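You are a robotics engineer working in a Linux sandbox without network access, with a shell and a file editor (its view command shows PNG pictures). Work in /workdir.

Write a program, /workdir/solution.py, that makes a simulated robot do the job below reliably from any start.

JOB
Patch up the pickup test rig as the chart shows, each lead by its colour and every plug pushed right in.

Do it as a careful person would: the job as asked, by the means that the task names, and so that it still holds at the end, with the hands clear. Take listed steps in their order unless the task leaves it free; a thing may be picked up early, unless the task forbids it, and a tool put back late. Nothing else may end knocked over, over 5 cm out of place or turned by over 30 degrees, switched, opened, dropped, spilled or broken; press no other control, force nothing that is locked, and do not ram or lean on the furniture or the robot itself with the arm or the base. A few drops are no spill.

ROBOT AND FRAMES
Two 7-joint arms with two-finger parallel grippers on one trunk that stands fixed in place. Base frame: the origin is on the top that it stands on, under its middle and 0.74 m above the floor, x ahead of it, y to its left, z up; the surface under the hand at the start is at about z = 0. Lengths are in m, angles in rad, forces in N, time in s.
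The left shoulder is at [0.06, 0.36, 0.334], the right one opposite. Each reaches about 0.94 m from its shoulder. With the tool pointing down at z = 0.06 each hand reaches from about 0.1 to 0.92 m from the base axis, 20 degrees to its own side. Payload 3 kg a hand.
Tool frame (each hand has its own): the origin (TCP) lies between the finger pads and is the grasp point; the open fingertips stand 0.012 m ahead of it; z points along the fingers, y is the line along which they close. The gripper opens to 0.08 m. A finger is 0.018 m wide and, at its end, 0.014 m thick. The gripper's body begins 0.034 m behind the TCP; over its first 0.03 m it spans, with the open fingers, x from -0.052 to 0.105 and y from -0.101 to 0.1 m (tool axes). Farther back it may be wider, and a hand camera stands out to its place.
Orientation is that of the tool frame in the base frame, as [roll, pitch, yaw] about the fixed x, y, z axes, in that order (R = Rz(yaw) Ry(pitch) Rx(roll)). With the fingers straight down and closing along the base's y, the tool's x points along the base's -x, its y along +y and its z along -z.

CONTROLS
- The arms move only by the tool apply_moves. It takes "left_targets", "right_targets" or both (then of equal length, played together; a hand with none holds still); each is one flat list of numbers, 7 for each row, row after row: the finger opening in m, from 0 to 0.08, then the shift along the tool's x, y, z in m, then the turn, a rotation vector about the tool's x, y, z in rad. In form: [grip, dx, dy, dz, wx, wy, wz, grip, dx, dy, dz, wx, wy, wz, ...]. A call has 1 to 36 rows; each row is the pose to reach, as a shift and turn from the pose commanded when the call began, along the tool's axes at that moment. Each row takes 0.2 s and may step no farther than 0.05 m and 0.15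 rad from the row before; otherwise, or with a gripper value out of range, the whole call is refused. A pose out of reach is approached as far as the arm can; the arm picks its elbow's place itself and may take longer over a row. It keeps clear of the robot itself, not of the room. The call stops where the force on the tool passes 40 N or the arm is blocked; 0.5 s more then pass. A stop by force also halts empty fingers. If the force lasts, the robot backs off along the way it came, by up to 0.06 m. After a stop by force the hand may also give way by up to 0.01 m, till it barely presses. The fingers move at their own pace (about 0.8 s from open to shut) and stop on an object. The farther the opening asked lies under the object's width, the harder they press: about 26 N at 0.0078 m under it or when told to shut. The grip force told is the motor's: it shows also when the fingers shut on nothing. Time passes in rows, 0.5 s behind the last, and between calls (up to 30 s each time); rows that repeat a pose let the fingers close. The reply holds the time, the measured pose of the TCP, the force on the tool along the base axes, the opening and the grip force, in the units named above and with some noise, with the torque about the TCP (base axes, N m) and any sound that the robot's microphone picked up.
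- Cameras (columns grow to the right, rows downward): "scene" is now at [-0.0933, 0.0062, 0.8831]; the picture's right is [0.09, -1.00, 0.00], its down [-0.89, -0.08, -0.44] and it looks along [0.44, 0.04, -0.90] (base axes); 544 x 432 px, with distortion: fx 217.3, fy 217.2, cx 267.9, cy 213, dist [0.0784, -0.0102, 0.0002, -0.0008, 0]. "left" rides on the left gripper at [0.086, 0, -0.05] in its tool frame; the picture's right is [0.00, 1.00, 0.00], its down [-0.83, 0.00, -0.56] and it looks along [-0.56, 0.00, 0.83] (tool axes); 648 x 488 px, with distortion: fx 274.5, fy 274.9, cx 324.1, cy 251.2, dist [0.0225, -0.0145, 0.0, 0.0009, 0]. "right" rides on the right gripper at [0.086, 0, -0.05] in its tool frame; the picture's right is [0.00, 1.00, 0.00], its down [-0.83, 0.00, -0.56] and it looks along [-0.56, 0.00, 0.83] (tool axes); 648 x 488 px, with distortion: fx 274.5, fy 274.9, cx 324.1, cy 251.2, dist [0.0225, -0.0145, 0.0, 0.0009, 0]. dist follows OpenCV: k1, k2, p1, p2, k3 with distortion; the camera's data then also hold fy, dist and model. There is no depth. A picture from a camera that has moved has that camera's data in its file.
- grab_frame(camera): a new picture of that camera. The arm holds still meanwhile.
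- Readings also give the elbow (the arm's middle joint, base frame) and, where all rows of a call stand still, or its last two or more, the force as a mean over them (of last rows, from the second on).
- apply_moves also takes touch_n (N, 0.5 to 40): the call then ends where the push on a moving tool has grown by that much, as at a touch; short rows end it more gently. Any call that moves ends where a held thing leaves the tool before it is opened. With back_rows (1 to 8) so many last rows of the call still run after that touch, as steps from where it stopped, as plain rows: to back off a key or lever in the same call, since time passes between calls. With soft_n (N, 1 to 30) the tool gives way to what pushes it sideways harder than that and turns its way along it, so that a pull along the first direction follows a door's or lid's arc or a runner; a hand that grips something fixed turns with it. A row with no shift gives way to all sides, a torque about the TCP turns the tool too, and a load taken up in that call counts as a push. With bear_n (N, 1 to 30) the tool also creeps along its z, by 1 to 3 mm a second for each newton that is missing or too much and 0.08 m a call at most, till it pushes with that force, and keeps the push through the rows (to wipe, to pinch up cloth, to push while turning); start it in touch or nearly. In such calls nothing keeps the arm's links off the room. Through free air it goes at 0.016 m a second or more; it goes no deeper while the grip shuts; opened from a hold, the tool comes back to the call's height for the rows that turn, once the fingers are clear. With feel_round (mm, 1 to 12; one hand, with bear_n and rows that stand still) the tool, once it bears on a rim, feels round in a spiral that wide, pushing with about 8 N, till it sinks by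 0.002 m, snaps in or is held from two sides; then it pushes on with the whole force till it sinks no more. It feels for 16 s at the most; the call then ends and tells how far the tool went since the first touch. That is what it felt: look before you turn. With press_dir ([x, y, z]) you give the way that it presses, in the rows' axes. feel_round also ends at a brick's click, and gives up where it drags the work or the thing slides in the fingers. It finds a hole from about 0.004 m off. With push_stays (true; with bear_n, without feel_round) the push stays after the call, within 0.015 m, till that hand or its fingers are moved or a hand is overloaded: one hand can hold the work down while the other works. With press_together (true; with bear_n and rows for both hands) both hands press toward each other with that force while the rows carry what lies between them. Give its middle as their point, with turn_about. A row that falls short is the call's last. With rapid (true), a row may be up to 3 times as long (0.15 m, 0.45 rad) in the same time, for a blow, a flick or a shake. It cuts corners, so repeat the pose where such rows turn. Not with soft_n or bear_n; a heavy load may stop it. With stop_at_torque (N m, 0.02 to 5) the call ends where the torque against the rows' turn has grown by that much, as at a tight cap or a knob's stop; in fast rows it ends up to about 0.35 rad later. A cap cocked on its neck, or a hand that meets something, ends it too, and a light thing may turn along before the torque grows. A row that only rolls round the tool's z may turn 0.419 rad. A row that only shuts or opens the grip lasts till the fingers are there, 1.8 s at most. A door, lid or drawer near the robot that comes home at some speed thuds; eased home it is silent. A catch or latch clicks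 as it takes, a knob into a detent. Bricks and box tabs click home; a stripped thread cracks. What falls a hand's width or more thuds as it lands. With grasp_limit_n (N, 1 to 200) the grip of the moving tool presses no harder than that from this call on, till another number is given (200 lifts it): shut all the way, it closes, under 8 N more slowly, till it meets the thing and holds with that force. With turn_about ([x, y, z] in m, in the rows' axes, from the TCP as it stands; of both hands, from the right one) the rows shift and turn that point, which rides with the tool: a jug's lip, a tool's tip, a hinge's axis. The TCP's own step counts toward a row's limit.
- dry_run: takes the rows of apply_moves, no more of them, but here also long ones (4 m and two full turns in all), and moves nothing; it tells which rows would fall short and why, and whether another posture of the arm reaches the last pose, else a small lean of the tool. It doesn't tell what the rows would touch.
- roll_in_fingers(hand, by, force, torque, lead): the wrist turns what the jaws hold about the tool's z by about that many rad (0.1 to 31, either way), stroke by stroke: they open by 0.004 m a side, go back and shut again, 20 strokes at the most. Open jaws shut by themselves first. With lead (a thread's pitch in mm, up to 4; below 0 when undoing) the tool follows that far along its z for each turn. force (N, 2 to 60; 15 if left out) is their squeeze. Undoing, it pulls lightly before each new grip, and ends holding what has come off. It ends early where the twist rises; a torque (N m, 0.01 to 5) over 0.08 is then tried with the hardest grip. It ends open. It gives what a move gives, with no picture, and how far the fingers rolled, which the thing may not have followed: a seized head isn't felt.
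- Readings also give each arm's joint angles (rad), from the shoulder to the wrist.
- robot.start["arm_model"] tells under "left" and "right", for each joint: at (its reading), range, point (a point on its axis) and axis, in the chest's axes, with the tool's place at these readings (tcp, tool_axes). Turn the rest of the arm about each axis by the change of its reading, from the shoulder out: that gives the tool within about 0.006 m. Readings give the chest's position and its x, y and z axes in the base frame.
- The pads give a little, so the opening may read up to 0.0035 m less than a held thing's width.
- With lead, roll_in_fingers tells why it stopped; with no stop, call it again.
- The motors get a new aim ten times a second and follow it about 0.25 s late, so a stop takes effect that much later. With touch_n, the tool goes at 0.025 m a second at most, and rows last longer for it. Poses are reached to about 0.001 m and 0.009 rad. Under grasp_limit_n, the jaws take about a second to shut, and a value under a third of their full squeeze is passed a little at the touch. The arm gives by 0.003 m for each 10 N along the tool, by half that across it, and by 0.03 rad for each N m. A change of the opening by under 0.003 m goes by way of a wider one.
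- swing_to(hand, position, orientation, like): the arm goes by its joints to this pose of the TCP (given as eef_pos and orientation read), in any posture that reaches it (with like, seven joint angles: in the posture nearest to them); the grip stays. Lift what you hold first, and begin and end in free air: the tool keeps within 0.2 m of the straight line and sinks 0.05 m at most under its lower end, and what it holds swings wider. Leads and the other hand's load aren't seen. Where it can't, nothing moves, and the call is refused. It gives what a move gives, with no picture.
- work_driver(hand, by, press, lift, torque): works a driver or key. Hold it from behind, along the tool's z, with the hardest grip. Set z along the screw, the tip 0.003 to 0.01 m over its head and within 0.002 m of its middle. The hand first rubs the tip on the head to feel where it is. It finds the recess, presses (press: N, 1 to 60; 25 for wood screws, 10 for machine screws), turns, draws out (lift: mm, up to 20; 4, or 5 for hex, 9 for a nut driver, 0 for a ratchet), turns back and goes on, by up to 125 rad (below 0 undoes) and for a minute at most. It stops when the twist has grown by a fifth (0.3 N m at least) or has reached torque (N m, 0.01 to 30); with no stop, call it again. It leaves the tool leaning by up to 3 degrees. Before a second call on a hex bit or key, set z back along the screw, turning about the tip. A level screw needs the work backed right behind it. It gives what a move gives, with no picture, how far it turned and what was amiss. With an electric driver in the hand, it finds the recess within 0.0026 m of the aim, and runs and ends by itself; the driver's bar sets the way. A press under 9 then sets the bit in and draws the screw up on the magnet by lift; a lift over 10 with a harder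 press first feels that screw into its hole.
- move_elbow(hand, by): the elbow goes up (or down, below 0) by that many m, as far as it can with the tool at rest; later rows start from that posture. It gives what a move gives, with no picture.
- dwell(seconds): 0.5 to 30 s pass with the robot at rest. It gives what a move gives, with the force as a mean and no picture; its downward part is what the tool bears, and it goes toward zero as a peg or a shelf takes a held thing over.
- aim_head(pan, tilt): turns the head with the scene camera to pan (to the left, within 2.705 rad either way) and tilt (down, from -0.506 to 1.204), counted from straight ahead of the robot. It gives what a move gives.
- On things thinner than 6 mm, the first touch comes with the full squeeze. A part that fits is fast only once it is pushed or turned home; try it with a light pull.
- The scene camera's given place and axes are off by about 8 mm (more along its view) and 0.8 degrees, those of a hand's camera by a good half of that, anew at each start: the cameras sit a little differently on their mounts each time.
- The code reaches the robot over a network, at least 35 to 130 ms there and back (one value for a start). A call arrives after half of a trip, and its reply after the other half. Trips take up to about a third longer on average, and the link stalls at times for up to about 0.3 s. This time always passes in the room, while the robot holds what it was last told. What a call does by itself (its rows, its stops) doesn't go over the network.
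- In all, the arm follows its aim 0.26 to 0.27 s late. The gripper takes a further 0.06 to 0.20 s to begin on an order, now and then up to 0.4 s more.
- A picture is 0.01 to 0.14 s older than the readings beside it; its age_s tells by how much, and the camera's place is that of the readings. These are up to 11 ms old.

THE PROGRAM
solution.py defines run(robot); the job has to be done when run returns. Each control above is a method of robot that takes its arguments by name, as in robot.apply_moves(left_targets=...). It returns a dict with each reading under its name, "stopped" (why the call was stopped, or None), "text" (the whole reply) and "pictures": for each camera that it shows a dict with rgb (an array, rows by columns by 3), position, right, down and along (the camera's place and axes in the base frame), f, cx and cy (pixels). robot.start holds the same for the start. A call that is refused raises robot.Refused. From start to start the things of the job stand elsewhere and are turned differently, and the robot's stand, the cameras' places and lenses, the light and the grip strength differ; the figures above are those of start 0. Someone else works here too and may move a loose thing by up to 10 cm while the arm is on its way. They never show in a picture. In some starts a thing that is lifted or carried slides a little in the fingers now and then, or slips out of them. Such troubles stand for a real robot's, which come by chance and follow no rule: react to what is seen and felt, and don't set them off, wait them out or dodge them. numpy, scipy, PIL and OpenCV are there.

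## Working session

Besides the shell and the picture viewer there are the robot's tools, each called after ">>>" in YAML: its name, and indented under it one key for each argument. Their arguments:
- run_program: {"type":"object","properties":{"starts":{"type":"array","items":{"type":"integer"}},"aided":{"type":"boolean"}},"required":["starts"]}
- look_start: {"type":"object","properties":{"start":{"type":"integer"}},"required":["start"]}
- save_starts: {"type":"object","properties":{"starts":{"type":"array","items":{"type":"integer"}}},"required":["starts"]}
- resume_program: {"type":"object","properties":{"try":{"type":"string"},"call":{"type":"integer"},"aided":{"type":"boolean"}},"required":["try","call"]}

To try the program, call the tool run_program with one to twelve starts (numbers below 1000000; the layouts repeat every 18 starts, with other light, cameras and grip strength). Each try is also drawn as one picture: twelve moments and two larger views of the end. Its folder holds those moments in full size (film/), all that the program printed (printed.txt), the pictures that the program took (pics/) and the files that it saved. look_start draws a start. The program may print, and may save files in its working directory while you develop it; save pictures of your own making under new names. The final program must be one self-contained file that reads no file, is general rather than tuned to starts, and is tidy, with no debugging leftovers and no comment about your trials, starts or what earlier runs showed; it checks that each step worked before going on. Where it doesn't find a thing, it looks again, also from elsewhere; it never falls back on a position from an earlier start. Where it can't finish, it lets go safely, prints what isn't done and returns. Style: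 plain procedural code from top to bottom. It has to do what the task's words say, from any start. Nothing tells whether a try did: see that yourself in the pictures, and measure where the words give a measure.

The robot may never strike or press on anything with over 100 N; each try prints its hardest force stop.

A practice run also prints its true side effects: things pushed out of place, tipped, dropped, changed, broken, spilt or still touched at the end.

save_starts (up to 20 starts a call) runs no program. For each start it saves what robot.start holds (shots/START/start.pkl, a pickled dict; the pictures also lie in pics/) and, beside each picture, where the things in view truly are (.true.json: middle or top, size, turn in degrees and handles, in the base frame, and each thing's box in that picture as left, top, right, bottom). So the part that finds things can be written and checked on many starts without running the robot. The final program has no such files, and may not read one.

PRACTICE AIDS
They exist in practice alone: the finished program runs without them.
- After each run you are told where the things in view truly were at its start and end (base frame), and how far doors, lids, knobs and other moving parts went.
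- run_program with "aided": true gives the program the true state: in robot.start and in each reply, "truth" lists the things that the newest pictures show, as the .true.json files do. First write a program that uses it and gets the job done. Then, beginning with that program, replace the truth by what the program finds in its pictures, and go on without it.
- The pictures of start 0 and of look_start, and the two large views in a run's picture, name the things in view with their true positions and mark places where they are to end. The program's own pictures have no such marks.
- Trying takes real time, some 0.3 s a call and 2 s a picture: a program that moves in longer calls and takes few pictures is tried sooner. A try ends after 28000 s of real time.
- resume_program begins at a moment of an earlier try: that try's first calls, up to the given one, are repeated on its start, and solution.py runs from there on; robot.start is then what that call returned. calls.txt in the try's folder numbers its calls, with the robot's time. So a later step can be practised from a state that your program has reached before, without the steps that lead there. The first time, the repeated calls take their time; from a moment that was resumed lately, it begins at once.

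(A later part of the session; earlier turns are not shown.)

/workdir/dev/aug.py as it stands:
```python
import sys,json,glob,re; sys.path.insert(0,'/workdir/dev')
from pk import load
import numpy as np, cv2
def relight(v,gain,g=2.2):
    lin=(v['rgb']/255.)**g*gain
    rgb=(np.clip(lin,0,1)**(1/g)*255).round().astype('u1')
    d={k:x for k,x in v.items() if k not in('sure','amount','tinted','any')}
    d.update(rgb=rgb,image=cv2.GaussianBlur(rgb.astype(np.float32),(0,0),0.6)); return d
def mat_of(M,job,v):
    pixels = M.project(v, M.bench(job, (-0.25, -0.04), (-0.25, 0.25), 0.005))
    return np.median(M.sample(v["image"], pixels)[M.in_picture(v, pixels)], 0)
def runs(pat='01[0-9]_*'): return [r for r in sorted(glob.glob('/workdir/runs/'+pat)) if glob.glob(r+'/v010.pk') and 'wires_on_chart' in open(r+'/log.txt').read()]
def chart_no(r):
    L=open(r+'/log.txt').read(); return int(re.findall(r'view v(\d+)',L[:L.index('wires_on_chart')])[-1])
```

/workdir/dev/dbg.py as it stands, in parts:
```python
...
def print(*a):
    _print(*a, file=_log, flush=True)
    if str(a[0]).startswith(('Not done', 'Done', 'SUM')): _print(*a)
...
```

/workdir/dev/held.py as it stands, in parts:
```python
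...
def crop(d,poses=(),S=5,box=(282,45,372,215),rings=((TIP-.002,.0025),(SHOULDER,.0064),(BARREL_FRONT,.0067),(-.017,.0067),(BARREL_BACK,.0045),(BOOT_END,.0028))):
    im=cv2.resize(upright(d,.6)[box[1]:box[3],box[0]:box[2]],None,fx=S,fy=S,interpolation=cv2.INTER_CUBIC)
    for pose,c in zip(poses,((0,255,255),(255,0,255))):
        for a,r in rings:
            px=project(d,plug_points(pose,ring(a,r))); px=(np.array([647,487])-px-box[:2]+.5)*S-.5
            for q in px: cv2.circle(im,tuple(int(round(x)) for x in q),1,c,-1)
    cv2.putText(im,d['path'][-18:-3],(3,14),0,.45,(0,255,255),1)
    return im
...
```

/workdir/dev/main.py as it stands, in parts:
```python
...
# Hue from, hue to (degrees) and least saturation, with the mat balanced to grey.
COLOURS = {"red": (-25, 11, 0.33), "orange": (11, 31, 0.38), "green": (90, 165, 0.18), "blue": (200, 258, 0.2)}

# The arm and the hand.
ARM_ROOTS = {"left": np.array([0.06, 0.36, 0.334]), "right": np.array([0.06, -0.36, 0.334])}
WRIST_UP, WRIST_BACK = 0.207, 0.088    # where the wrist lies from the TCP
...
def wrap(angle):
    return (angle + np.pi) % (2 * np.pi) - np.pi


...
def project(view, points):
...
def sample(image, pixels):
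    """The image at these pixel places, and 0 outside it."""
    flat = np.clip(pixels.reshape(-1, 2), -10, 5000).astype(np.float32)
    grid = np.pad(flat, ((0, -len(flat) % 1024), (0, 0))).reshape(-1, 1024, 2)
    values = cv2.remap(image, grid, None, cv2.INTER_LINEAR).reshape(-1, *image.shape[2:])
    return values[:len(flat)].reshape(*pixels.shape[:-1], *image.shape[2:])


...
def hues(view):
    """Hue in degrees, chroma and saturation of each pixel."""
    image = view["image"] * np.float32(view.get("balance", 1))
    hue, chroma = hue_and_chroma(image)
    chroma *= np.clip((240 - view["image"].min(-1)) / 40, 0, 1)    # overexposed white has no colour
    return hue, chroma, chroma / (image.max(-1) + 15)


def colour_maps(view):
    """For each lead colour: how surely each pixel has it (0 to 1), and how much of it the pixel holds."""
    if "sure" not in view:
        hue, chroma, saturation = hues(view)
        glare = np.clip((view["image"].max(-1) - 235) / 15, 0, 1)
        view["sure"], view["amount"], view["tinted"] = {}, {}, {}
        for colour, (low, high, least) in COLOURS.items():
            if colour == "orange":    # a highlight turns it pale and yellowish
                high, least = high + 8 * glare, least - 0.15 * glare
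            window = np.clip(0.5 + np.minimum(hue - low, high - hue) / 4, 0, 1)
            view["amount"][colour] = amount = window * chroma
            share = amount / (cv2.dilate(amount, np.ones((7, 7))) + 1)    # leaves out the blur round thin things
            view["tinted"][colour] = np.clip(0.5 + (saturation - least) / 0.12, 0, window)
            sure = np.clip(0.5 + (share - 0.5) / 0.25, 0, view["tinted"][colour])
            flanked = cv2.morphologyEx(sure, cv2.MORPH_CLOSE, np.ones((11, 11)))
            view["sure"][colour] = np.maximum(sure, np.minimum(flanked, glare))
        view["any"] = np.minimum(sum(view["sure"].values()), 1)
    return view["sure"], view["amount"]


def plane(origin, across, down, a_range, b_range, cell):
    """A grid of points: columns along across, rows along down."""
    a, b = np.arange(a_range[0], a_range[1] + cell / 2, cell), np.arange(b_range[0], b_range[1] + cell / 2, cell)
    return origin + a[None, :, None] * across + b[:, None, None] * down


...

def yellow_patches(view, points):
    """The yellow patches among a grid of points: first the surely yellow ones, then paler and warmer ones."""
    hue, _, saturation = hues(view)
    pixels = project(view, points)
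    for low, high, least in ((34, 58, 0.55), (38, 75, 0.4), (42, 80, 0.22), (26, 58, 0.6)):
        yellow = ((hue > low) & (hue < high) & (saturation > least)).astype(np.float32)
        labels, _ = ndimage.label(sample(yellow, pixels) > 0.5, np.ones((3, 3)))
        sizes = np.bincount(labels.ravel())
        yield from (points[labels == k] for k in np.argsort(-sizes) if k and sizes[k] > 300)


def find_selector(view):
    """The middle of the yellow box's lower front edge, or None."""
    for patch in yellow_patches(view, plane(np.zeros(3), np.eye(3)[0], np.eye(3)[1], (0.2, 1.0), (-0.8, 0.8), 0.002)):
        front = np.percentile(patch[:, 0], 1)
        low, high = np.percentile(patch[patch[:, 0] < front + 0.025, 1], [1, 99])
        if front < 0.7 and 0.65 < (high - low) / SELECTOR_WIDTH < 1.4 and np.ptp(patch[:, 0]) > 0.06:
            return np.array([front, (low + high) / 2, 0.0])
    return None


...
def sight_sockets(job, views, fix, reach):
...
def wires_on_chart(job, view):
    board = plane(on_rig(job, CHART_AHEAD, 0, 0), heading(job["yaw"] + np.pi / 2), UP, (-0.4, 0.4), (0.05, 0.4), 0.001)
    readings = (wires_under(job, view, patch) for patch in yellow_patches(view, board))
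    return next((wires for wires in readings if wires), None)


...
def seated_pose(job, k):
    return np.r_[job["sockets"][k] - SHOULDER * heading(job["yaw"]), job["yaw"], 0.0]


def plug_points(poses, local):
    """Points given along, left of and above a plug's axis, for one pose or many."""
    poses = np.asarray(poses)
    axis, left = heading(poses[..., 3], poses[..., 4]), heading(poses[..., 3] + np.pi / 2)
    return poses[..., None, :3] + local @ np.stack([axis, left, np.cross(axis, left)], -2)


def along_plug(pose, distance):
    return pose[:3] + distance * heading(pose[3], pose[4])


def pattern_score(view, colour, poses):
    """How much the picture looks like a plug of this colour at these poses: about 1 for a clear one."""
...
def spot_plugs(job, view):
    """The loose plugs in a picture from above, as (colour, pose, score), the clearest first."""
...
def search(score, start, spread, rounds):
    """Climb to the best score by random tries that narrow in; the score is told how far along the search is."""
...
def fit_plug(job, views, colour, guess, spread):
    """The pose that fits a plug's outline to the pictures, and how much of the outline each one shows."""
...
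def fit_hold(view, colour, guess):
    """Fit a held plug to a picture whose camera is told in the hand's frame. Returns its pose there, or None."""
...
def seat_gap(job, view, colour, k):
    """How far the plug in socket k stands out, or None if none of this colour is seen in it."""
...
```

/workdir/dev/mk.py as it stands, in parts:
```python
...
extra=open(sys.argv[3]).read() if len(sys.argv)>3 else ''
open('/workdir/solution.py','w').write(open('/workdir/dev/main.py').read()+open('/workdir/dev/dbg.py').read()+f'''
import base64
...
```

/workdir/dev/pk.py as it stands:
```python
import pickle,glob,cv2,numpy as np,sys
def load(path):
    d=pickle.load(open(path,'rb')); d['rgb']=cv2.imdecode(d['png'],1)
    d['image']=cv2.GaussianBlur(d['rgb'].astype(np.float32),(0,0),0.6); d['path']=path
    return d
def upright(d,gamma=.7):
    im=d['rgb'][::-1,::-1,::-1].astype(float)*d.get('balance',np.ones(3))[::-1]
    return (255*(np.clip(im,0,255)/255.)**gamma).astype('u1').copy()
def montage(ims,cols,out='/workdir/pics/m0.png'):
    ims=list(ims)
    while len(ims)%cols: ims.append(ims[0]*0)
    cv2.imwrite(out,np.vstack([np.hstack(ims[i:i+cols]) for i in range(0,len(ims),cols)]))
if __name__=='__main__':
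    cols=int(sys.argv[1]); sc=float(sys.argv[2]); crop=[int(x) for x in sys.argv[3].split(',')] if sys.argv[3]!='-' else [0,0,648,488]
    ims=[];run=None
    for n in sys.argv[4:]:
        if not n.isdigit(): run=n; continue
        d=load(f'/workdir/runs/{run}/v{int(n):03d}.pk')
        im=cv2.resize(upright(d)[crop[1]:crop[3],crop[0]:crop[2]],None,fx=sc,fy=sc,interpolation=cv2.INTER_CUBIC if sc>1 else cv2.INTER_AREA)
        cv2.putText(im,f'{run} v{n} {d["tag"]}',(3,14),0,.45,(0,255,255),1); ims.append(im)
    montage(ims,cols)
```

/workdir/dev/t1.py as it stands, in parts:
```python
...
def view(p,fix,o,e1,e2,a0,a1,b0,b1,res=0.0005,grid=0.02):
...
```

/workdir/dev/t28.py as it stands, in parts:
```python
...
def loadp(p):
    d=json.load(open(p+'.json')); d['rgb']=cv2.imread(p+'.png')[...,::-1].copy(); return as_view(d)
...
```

```bash
cd /workdir && cat > dev/t30.py <<'E'
from aug import *
import main as M, main_v8 as O
from t28 import loadp
import collections
scenes=[p[:-4] for p in sorted(glob.glob('/workdir/shots/*/pics/000_scene.png')+glob.glob('/workdir/runs/02*/pics/000_scene.png'))]
print(len(scenes))
lay=lambda p:int(re.search(r'(?:shots/|start)(\d+)',p)[1])%18
true=lambda p:np.array({6:(.425,.012),10:(.475,.412),16:(.475,-.038)}.get(lay(p),(.475,.062)))
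for name,gain in dict(same=1,x18=1.8,half=.4,warm=np.array([1.25,1,.75]),cold=np.array([.8,1,1.3])).items():
    res=collections.Counter(); worst=0
    for p in scenes:
        v=relight(loadp(p),gain)
        for tag,X in (('old',O),('new',M)):
            o=X.find_selector(v)
            e=None if o is None else np.abs(o[:2]-true(p)).max()
            res[tag,'none' if o is None else 'ok' if e<.04 else 'WRONG']+=1
            if tag=='new' and e and e>.04: print('  ',p[-32:],o)
    print('scene',name,sorted(res.items()))
for name,gain in dict(same=1,x18=1.8,half=.4,warm=np.array([1.25,1,.75]),cold=np.array([.8,1,1.3])).items():
    res=collections.Counter(); worst={'old':0,'new':0}
    for r in runs():
        j=load(f'{r}/v{chart_no(r):03d}.pk')['job']; v=relight(load(r+'/v001.pk'),gain); mat=mat_of(M,j,v); v['balance']=mat.mean()/mat
        for tag,X in (('old',O),('new',M)):
            o=X.find_selector(v); e=None if o is None else np.abs(o-j['origin'])[:2].max()
            res[tag,'none' if o is None else 'ok' if e<.014 else 'WRONG']+=1; worst[tag]=max(worst[tag],e or 0)
    print('hand',name,sorted(res.items()),{k:round(float(x),4) for k,x in worst.items()})
E
python dev/t30.py
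```

```text
76
scene same [(('new', 'ok'), 76), (('old', 'ok'), 76)]
scene x18 [(('new', 'ok'), 76), (('old', 'none'), 1), (('old', 'ok'), 75)]
scene half [(('new', 'ok'), 76), (('old', 'ok'), 76)]
scene warm [(('new', 'ok'), 76), (('old', 'none'), 11), (('old', 'ok'), 65)]
   uns/021_start7217/pics/000_scene [0.542 0.072 0.   ]
scene cold [(('new', 'WRONG'), 1), (('new', 'ok'), 75), (('old', 'WRONG'), 1), (('old', 'ok'), 75)]
hand same [(('new', 'ok'), 48), (('old', 'ok'), 48)] {'old': 0.0113, 'new': 0.0113}
hand x18 [(('new', 'ok'), 48), (('old', 'ok'), 48)] {'old': 0.0113, 'new': 0.0113}
hand half [(('new', 'ok'), 48), (('old', 'ok'), 48)] {'old': 0.0114, 'new': 0.0114}
hand warm [(('new', 'ok'), 48), (('old', 'ok'), 48)] {'old': 0.0113, 'new': 0.0113}
hand cold [(('new', 'ok'), 48), (('old', 'ok'), 48)] {'old': 0.0113, 'new': 0.0113}
```

```bash
cd /workdir && cat > dev/t31.py <<'E'
from aug import *
import main as M
import collections
G=float(sys.argv[1])
out=collections.defaultdict(list)
for r in runs('01[6-9]_*'):
    n=chart_no(r); job=load(f'{r}/v{n:03d}.pk')['job']; o=load(r+'/v001.pk')
    gain=(G/mat_of(M,job,o)[1])**2.2; mat=mat_of(M,job,relight(o,gain)); bal=mat.mean()/mat
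    re_=lambda v:dict(relight(v,gain),balance=bal)
    V=[load(p) for p in sorted(glob.glob(r+'/v*.pk'))]; L=open(r+'/log.txt').read(); line=r[-8:]+f' x{gain:.1f}'
    cal=[v for v in V if v['tag']=='calibrate']; fix=job['fix'][job['hand']]
    line+=f" sock {len(M.sight_sockets(job,cal,fix,.004))}>{len(M.sight_sockets(job,[re_(v) for v in cal],fix,.004))}"
    s=next(v for v in V if v['tag']=='survey'); a=[p for p in M.spot_plugs(job,s) if p[2]>.7]; b=M.spot_plugs(job,re_(s))
    sc=[max([q[2] for q in b if q[0]==p[0] and np.linalg.norm(q[1][:2]-p[1][:2])<.008 and abs(M.wrap(q[1][3]-p[1][3]))<.3],default=0) for p in a]
    line+=f" spot {len(a)} min {min(sc):.2f}{a[int(np.argmin(sc))][0][0]} extra {sum(q[2]>.6 for q in b)-sum(x>.6 for x in sc)}"
    errs=[]
    for m in re.finditer(r'view v(\d+) measure_hold\nmeasure_hold \((\S+) (\S+) (\S+) y(\S+) p(\S+)\)',L):
        pre=L[:m.start()]; colour=re.findall(r'next_step (\w+)',pre)[-1]
        h=np.array([float(x) for x in m.groups()[1:]]); h[3:]=np.radians(h[3:])
        v=V[int(m[1])-1]; place,axes=v['tool']; fr=axes*[-1,1,-1]; v=dict(v,pos=(v['pos']-place)@fr,axes=v['axes']@fr)
        f=M.fit_hold(re_(v),colour,h+[.002,0,.001,0,.02]); f0=M.fit_hold(v,colour,h+[.002,0,.001,0,.02])
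        if f0 is None: continue
        e=None if f is None else np.linalg.norm((M.along_plug(f,M.TIP)-M.along_plug(f0,M.TIP))[1:])*1000
        if e is None or e>1: errs.append(colour[0]+('None' if e is None else f'{e:.1f}'))
    line+=' hold '+' '.join(errs)+' seats'
    for m in list(re.finditer(r'seat_gap (\d) ([-\d.]+)',L))[-8:]:
        v=V[int(re.findall(r'view v(\d+)',L[:m.start()])[-1])-1]; k=int(m[1]); colour=next(c for c,p in v['job']['wires'].items() if k in p)
        g=M.seat_gap(v['job'],re_(v),colour,k)
        if g is None or g>.002: line+=f' {k}:{g}'
    print(line,flush=True)
E
(python dev/t31.py 150 > /tmp/hi.txt 2>&1 & python dev/t31.py 45 > /tmp/lo.txt 2>&1; wait); cat /tmp/hi.txt; echo; cat /tmp/lo.txt
```

```text
start320 x2.4 sock 30>30 spot 8 min 0.98b extra 0 hold  seats
start321 x6.7 sock 30>30 spot 8 min 0.97b extra 1 hold  seats
start324 x1.8 sock 30>30 spot 8 min 0.97b extra 0 hold  seats
start328 x4.3 sock 30>30 spot 8 min 0.99b extra 1 hold  seats
start330 x5.8 sock 31>31 spot 8 min 0.99g extra 0 hold  seats 7:None
start338 x2.6 sock 32>32 spot 8 min 0.98b extra 0 hold  seats 6:None
start303 x5.0 sock 30>30 spot 8 min 0.99b extra 0 hold  seats
start306 x2.7 sock 30>30 spot 9 min 0.81r extra 0 hold  seats
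start309 x2.6 sock 30>30 spot 8 min 0.99b extra 0 hold  seats 6:None 7:None
start312 x8.7 sock 30>30 spot 8 min 0.99g extra 0 hold  seats 7:None
start313 x3.4 sock 30>30 spot 8 min 1.00b extra 0 hold  seats
start342 x2.0 sock 30>30 spot 8 min 0.97b extra 0 hold  seats 6:None
start301 x2.6 sock 30>30 spot 8 min 0.96b extra 0 hold  seats
start307 x3.3 sock 31>31 spot 8 min 0.97b extra 0 hold  seats 6:None
start315 x2.7 sock 30>30 spot 8 min 0.99r extra 0 hold  seats 6:None
start360 x3.3 sock 30>30 spot 8 min 0.96b extra 0 hold  seats
start304 x2.6 sock 30>30 spot 8 min 1.00b extra 0 hold  seats
start348 x6.6 sock 30>30 spot 8 min 0.99b extra 0 hold  seats 7:None

start320 x0.2 sock 30>30 spot 8 min 0.94o extra 0 hold  seats
start321 x0.5 sock 30>30 spot 8 min 0.95b extra 0 hold  seats
start324 x0.1 sock 30>30 spot 8 min 0.65o extra 0 hold  seats
start328 x0.3 sock 30>30 spot 8 min 0.99b extra 0 hold  seats
start330 x0.4 sock 31>31 spot 8 min 0.99o extra 0 hold  seats
start338 x0.2 sock 32>32 spot 8 min 0.91o extra 0 hold  seats
start303 x0.4 sock 30>30 spot 8 min 0.98b extra 0 hold  seats
start306 x0.2 sock 30>30 spot 9 min 0.70r extra 0 hold  seats
start309 x0.2 sock 30>30 spot 8 min 0.92o extra 0 hold  seats
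start312 x0.6 sock 30>30 spot 8 min 1.01r extra 0 hold  seats
start313 x0.2 sock 30>30 spot 8 min 0.97o extra 0 hold  seats
start342 x0.1 sock 30>30 spot 8 min 0.70o extra 0 hold  seats
start301 x0.2 sock 30>30 spot 8 min 0.90o extra 0 hold  seats
start307 x0.2 sock 31>31 spot 8 min 0.95b extra 0 hold  seats
start315 x0.2 sock 30>30 spot 8 min 0.97o extra 0 hold o11.8 seats
start360 x0.2 sock 30>30 spot 8 min 0.94b extra 0 hold  seats
start304 x0.2 sock 30>30 spot 8 min 0.99r extra 0 hold  seats
start348 x0.5 sock 30>30 spot 8 min 0.99b extra 0 hold  seats
```

```bash
cd /workdir && cat > dev/t32.py <<'E'
from aug import *
import main as M
from pk import montage
ims=[]
for r,k in (('016_start330',7),('016_start338',6),('017_start309',6),('017_start312',7),('018_start315',6)):
    r='/workdir/runs/'+r; n=chart_no(r); job=load(f'{r}/v{n:03d}.pk')['job']; o=load(r+'/v001.pk')
    gain=(150/mat_of(M,job,o)[1])**2.2; mat=mat_of(M,job,relight(o,gain)); bal=mat.mean()/mat
    L=open(r+'/log.txt').read(); m=list(re.finditer(rf'seat_gap {k} ',L))[-1]
    v=load(f"{r}/v{int(re.findall(r'view v(\d+)',L[:m.start()])[-1]):03d}.pk"); v=dict(relight(v,gain),balance=bal)
    pose=M.seated_pose(v['job'],k); px=M.project(v,M.plug_points(pose,np.array([[0,b,.003] for b in np.linspace(-.006,.006,7)])))
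    h,c,s=M.hues(v); print(r[-3:],[(M.sample(v['image'],px)[i].astype(int).tolist(),int(M.sample(h,px)[i]),round(float(M.sample(s,px)[i]),2)) for i in (1,3,5)], round(float(M.pattern_score(v,'orange',pose)),2))
    x,y=M.project(v,pose[:3]).astype(int); crop=lambda im:cv2.resize(im[y-45:y+45,x-40:x+40][::-1,::-1],None,fx=3,fy=3,interpolation=cv2.INTER_CUBIC)
    ims.append(np.vstack([crop(v['rgb'][...,::-1]),crop(cv2.cvtColor((M.colour_maps(v)[0]['orange']*255).astype('u1'),cv2.COLOR_GRAY2BGR))]))
montage(ims,5)
E
python dev/t32.py
```

```text
330 [([254, 150, 22], 36, 0.71), ([255, 187, 55], 44, 0.56), ([255, 170, 29], 42, 0.68)] 0.42
338 [([255, 151, 25], 36, 0.71), ([255, 192, 72], 44, 0.51), ([254, 173, 34], 42, 0.68)] 0.31
309 [([255, 157, 27], 37, 0.7), ([255, 201, 89], 44, 0.45), ([255, 172, 39], 39, 0.65)] 0.4
312 [([254, 179, 30], 41, 0.7), ([255, 208, 67], 47, 0.55), ([255, 174, 28], 40, 0.71)] 0.33
315 [([255, 163, 32], 38, 0.68), ([255, 199, 77], 45, 0.5), ([255, 174, 39], 40, 0.66)] 0.32
```

View /workdir/pics/m0.png

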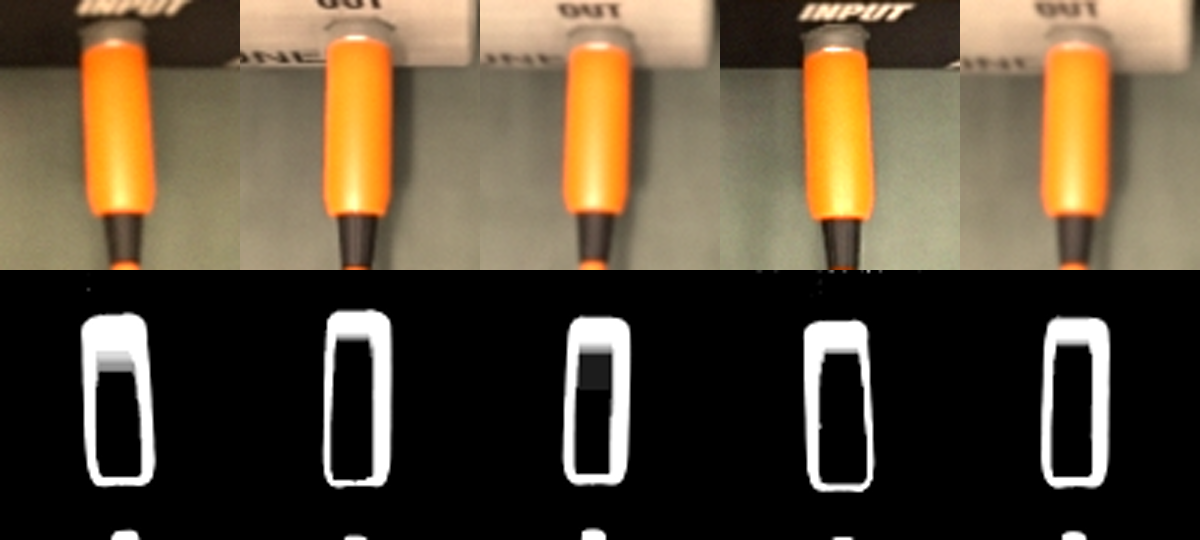

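```bash
cd /workdir && python - <<'E'
s=open('dev/main.py').read()
s=s.replace("high, least = high + 8 * glare, least - 0.15 * glare","high, least = high + 12 * glare, least - 0.15 * glare")
s=s.replace('''            view["amount"][colour] = amount = window * chroma
''','''            amount = window * chroma
''')
s=s.replace('''            flanked = cv2.morphologyEx(sure, cv2.MORPH_CLOSE, np.ones((11, 11)))
            view["sure"][colour] = np.maximum(sure, np.minimum(flanked, glare))
''','''            shine = np.minimum(cv2.morphologyEx(sure, cv2.MORPH_CLOSE, np.ones((21, 21))), glare)
            view["sure"][colour], view["amount"][colour] = np.maximum(sure, shine), np.maximum(amount, shine * chroma)
''')
open('dev/main.py','w').write(s)
s=open('dev/t31.py').read()
s=s.replace("gain=(G/mat_of(M,job,o)[1])**2.2;","gain=(G/mat_of(M,job,o)[1])**2.2 if G else 1.;")
s=s.replace("    line+=' hold '","""    ex=[]
    for m in re.finditer(r'view v(\\d+) examine\\nfit_plug \\((\\S+) (\\S+) (\\S+) y(\\S+) p(\\S+)\\) \\[(\\S+) +(\\S+?) *\\]',L):
        colour=re.findall(r'next_step (\\w+)',L[:m.start()])[-1]; p=np.array([float(x) for x in m.groups()[1:6]]); p[3:]=np.radians(p[3:])
        vs=[re_(v) for v in V[int(m[1])-2:int(m[1])]]; q,sh=M.fit_plug(job,vs,colour,p,(0.0015, 0.0015, 0.002, 0.05, 0.06)); lk=[M.pattern_score(v,colour,q) for v in vs]
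        if np.linalg.norm(q[:3]-p[:3])>.0015 or sh.mean()<.5 or min(lk)<.6: ex.append(f'{colour[0]}{np.linalg.norm(q[:3]-p[:3])*1000:.1f}/{sh.mean():.2f}/{min(lk):.2f}')
    line+=' exam '+' '.join(ex)
    line+=' hold '""")
open('dev/t31.py','w').write(s)
E
awk 'length>120' dev/main.py
(python dev/t31.py 160 > /tmp/hi.txt 2>&1 & python dev/t31.py 0 > /tmp/lo.txt 2>&1; wait); cut -c6- /tmp/hi.txt; echo; cut -c6- /tmp/lo.txt
```

```text
320 x2.8 sock 30>30 spot 8 min 0.98b extra 0 exam  hold  seats
321 x7.8 sock 30>30 spot 8 min 0.97b extra 1 exam  hold  seats
324 x2.1 sock 30>30 spot 8 min 0.97b extra 0 exam g0.1/0.80/0.60 hold  seats
328 x4.9 sock 30>30 spot 8 min 0.99o extra 1 exam  hold  seats
330 x6.7 sock 31>31 spot 8 min 0.98g extra 0 exam  hold  seats
338 x3.0 sock 32>32 spot 8 min 0.98b extra 0 exam  hold  seats
303 x5.8 sock 30>30 spot 8 min 0.99b extra 0 exam  hold  seats
306 x3.1 sock 30>30 spot 9 min 0.81r extra 0 exam  hold  seats
309 x2.9 sock 30>30 spot 8 min 0.99b extra 0 exam  hold  seats
312 x10.0 sock 30>30 spot 8 min 0.98g extra 0 exam  hold  seats
313 x3.9 sock 30>30 spot 8 min 1.00b extra 0 exam  hold  seats
342 x2.3 sock 30>30 spot 8 min 0.97b extra 0 exam  hold  seats
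301 x3.0 sock 30>30 spot 8 min 0.96b extra 0 exam  hold  seats
307 x3.8 sock 31>31 spot 8 min 0.97b extra 0 exam  hold  seats
315 x3.1 sock 30>30 spot 8 min 0.99r extra 0 exam  hold  seats
360 x3.9 sock 30>30 spot 8 min 0.96b extra 0 exam  hold  seats
304 x3.0 sock 30>30 spot 8 min 1.00b extra 0 exam  hold  seats
348 x7.6 sock 30>30 spot 8 min 1.00b extra 0 exam  hold  seats

320 x1.0 sock 30>30 spot 8 min 0.98b extra 0 exam  hold  seats
321 x1.0 sock 30>30 spot 8 min 0.96b extra 0 exam  hold  seats
324 x1.0 sock 30>30 spot 8 min 0.97b extra 0 exam g0.1/0.78/0.58 hold  seats
328 x1.0 sock 30>30 spot 8 min 0.99b extra 1 exam  hold  seats
330 x1.0 sock 31>31 spot 8 min 1.00o extra 0 exam  hold  seats
338 x1.0 sock 32>32 spot 8 min 0.97b extra 0 exam  hold  seats
303 x1.0 sock 30>30 spot 8 min 0.99b extra 0 exam  hold  seats
306 x1.0 sock 30>30 spot 9 min 0.78r extra 0 exam  hold  seats
309 x1.0 sock 30>30 spot 8 min 0.98b extra 0 exam  hold  seats
312 x1.0 sock 30>30 spot 8 min 1.01r extra 0 exam  hold  seats
313 x1.0 sock 30>30 spot 8 min 1.02g extra 0 exam  hold  seats
342 x1.0 sock 30>30 spot 8 min 0.96b extra 0 exam  hold  seats
301 x1.0 sock 30>30 spot 8 min 0.95b extra 0 exam  hold  seats
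307 x1.0 sock 31>31 spot 8 min 0.96b extra 0 exam  hold  seats
315 x1.0 sock 30>30 spot 8 min 0.99b extra 0 exam  hold  seats
360 x1.0 sock 30>30 spot 8 min 0.95b extra 0 exam  hold  seats
304 x1.0 sock 30>30 spot 8 min 1.00r extra 0 exam  hold  seats
348 x1.0 sock 30>30 spot 8 min 0.99b extra 0 exam  hold  seats
```

```bash
cd /workdir && cat > dev/t33.py <<'E'
from aug import *
import main as M
from t28 import loadp
scenes=[p[:-4] for p in sorted(glob.glob('/workdir/shots/*/pics/000_scene.png')+glob.glob('/workdir/runs/02*/pics/000_scene.png'))]
lay=lambda p:int(re.search(r'(?:shots/|start)(\d+)',p)[1])%18
true=lambda p:np.array({6:(.425,.012),10:(.475,.412),16:(.475,-.038)}.get(lay(p),(.475,.062)))
bad=[]
for p in scenes:
    v=loadp(p); t=true(p)
    pts=np.array([[t[0]+a,t[1]+b,z] for a in (-.02,.12) for b in (-.09,.09) for z in (0,.07)])
    cv2.fillConvexPoly(v['rgb'],cv2.convexHull(M.project(v,pts).round().astype(np.int32)),(40,40,40))
    o=M.find_selector(relight(v,1))
    if o is not None: bad.append((p.split('/')[-3],lay(p),(o[:2]-t).round(2).tolist()))
print(len(scenes),len(bad),bad[:14])
E
python dev/t33.py
```

```text
76 23 [('020_start5403', 3, [-0.27, -0.49]), ('020_start5406', 6, [-0.22, -0.34]), ('020_start5407', 7, [-0.27, -0.18]), ('021_start7202', 2, [0.21, -0.48]), ('021_start7211', 11, [0.21, -0.45]), ('10', 10, [0.12, 0.26]), ('13', 13, [-0.27, -0.27]), ('15', 15, [0.13, 0.25]), ('17', 17, [-0.27, -0.04]), ('301', 13, [-0.25, 0.37]), ('304', 16, [-0.03, 0.64]), ('307', 1, [0.21, -0.47]), ('308', 2, [0.15, 0.27]), ('313', 7, [-0.27, -0.18])]
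```

```bash
cd /workdir && python - <<'E'
s=open('dev/main.py').read()
s=s.replace('''def yellow_patches(view, points):
    """The yellow patches among a grid of points: first the surely yellow ones, then paler and warmer ones."""
''','''def yellow_patches(view, points, shades):
    """The patches of each of these shades among a grid of points, the largest first."""
''')
s=s.replace("    for low, high, least in ((34, 58, 0.55), (38, 75, 0.4), (42, 80, 0.22), (26, 58, 0.6)):\n","    for low, high, least in shades:\n")
s=s.replace('''    for patch in yellow_patches(view, plane(np.zeros(3), np.eye(3)[0], np.eye(3)[1], (0.2, 1.0), (-0.8, 0.8), 0.002)):
''','''    table = plane(np.zeros(3), np.eye(3)[0], np.eye(3)[1], (0.2, 1.0), (-0.8, 0.8), 0.002)
    for patch in yellow_patches(view, table, DEEP_YELLOWS):
''')
s=s.replace("yellow_patches(view, board))","yellow_patches(view, board, DEEP_YELLOWS + PALE_YELLOWS))")
s=s.replace('''"blue": (200, 258, 0.2)}
''','''"blue": (200, 258, 0.2)}
DEEP_YELLOWS = ((34, 58, 0.55), (30, 58, 0.6))
PALE_YELLOWS = ((38, 75, 0.4), (42, 80, 0.22))
''')
open('dev/main.py','w').write(s)
E
awk 'length>120' dev/main.py; python dev/t33.py; sed 's/^import main as M/import main_v8 as M/' dev/t33.py > dev/t33o.py; python dev/t33o.py; (python dev/t30.py > /tmp/a.txt & python dev/t29.py > /tmp/b.txt; wait); grep scene /tmp/a.txt; cat /tmp/b.txt
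```

```text
76 0 []
76 0 []
scene same [(('new', 'ok'), 76), (('old', 'ok'), 76)]
scene x18 [(('new', 'none'), 1), (('new', 'ok'), 75), (('old', 'none'), 1), (('old', 'ok'), 75)]
scene half [(('new', 'ok'), 76), (('old', 'ok'), 76)]
scene warm [(('new', 'ok'), 76), (('old', 'none'), 11), (('old', 'ok'), 65)]
   uns/021_start7217/pics/000_scene [0.542 0.072 0.   ]
scene cold [(('new', 'WRONG'), 1), (('new', 'ok'), 75), (('old', 'WRONG'), 1), (('old', 'ok'), 75)]
51 mat G [ 56.  64.  87. 114. 134.] R/G [0.93 1.05 1.08 1.12 1.18] B/G [0.74 0.76 0.79 0.81 0.85]
same {('new', 'ok'): 51, ('old', 'none'): 3, ('old', 'ok'): 48}
x15 {('new', 'ok'): 51, ('old', 'none'): 5, ('old', 'ok'): 46}
x22 {('new', 'none'): ['7217033', '7217035', '7217038'], ('new', 'ok'): 48, ('old', 'none'): 13, ('old', 'ok'): 38}
half {('new', 'ok'): 51, ('old', 'none'): 3, ('old', 'ok'): 48}
quarter {('new', 'ok'): 51, ('old', 'none'): 3, ('old', 'ok'): 48}
warm {('new', 'ok'): 51, ('old', 'none'): 4, ('old', 'ok'): 47}
cold {('new', 'ok'): 51, ('old', 'none'): 3, ('old', 'ok'): 48}
warm2 {('new', 'none'): ['7217035'], ('new', 'ok'): 50, ('old', 'none'): 13, ('old', 'ok'): 38}
```

```bash
cd /workdir && cp dev/main.py dev/main_v9.py && cp dev/main.py solution.py && python -c "import solution" && md5sum solution.py
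```

```text
1fb8d9db09106b26c381766feb0a888e  solution.py
```

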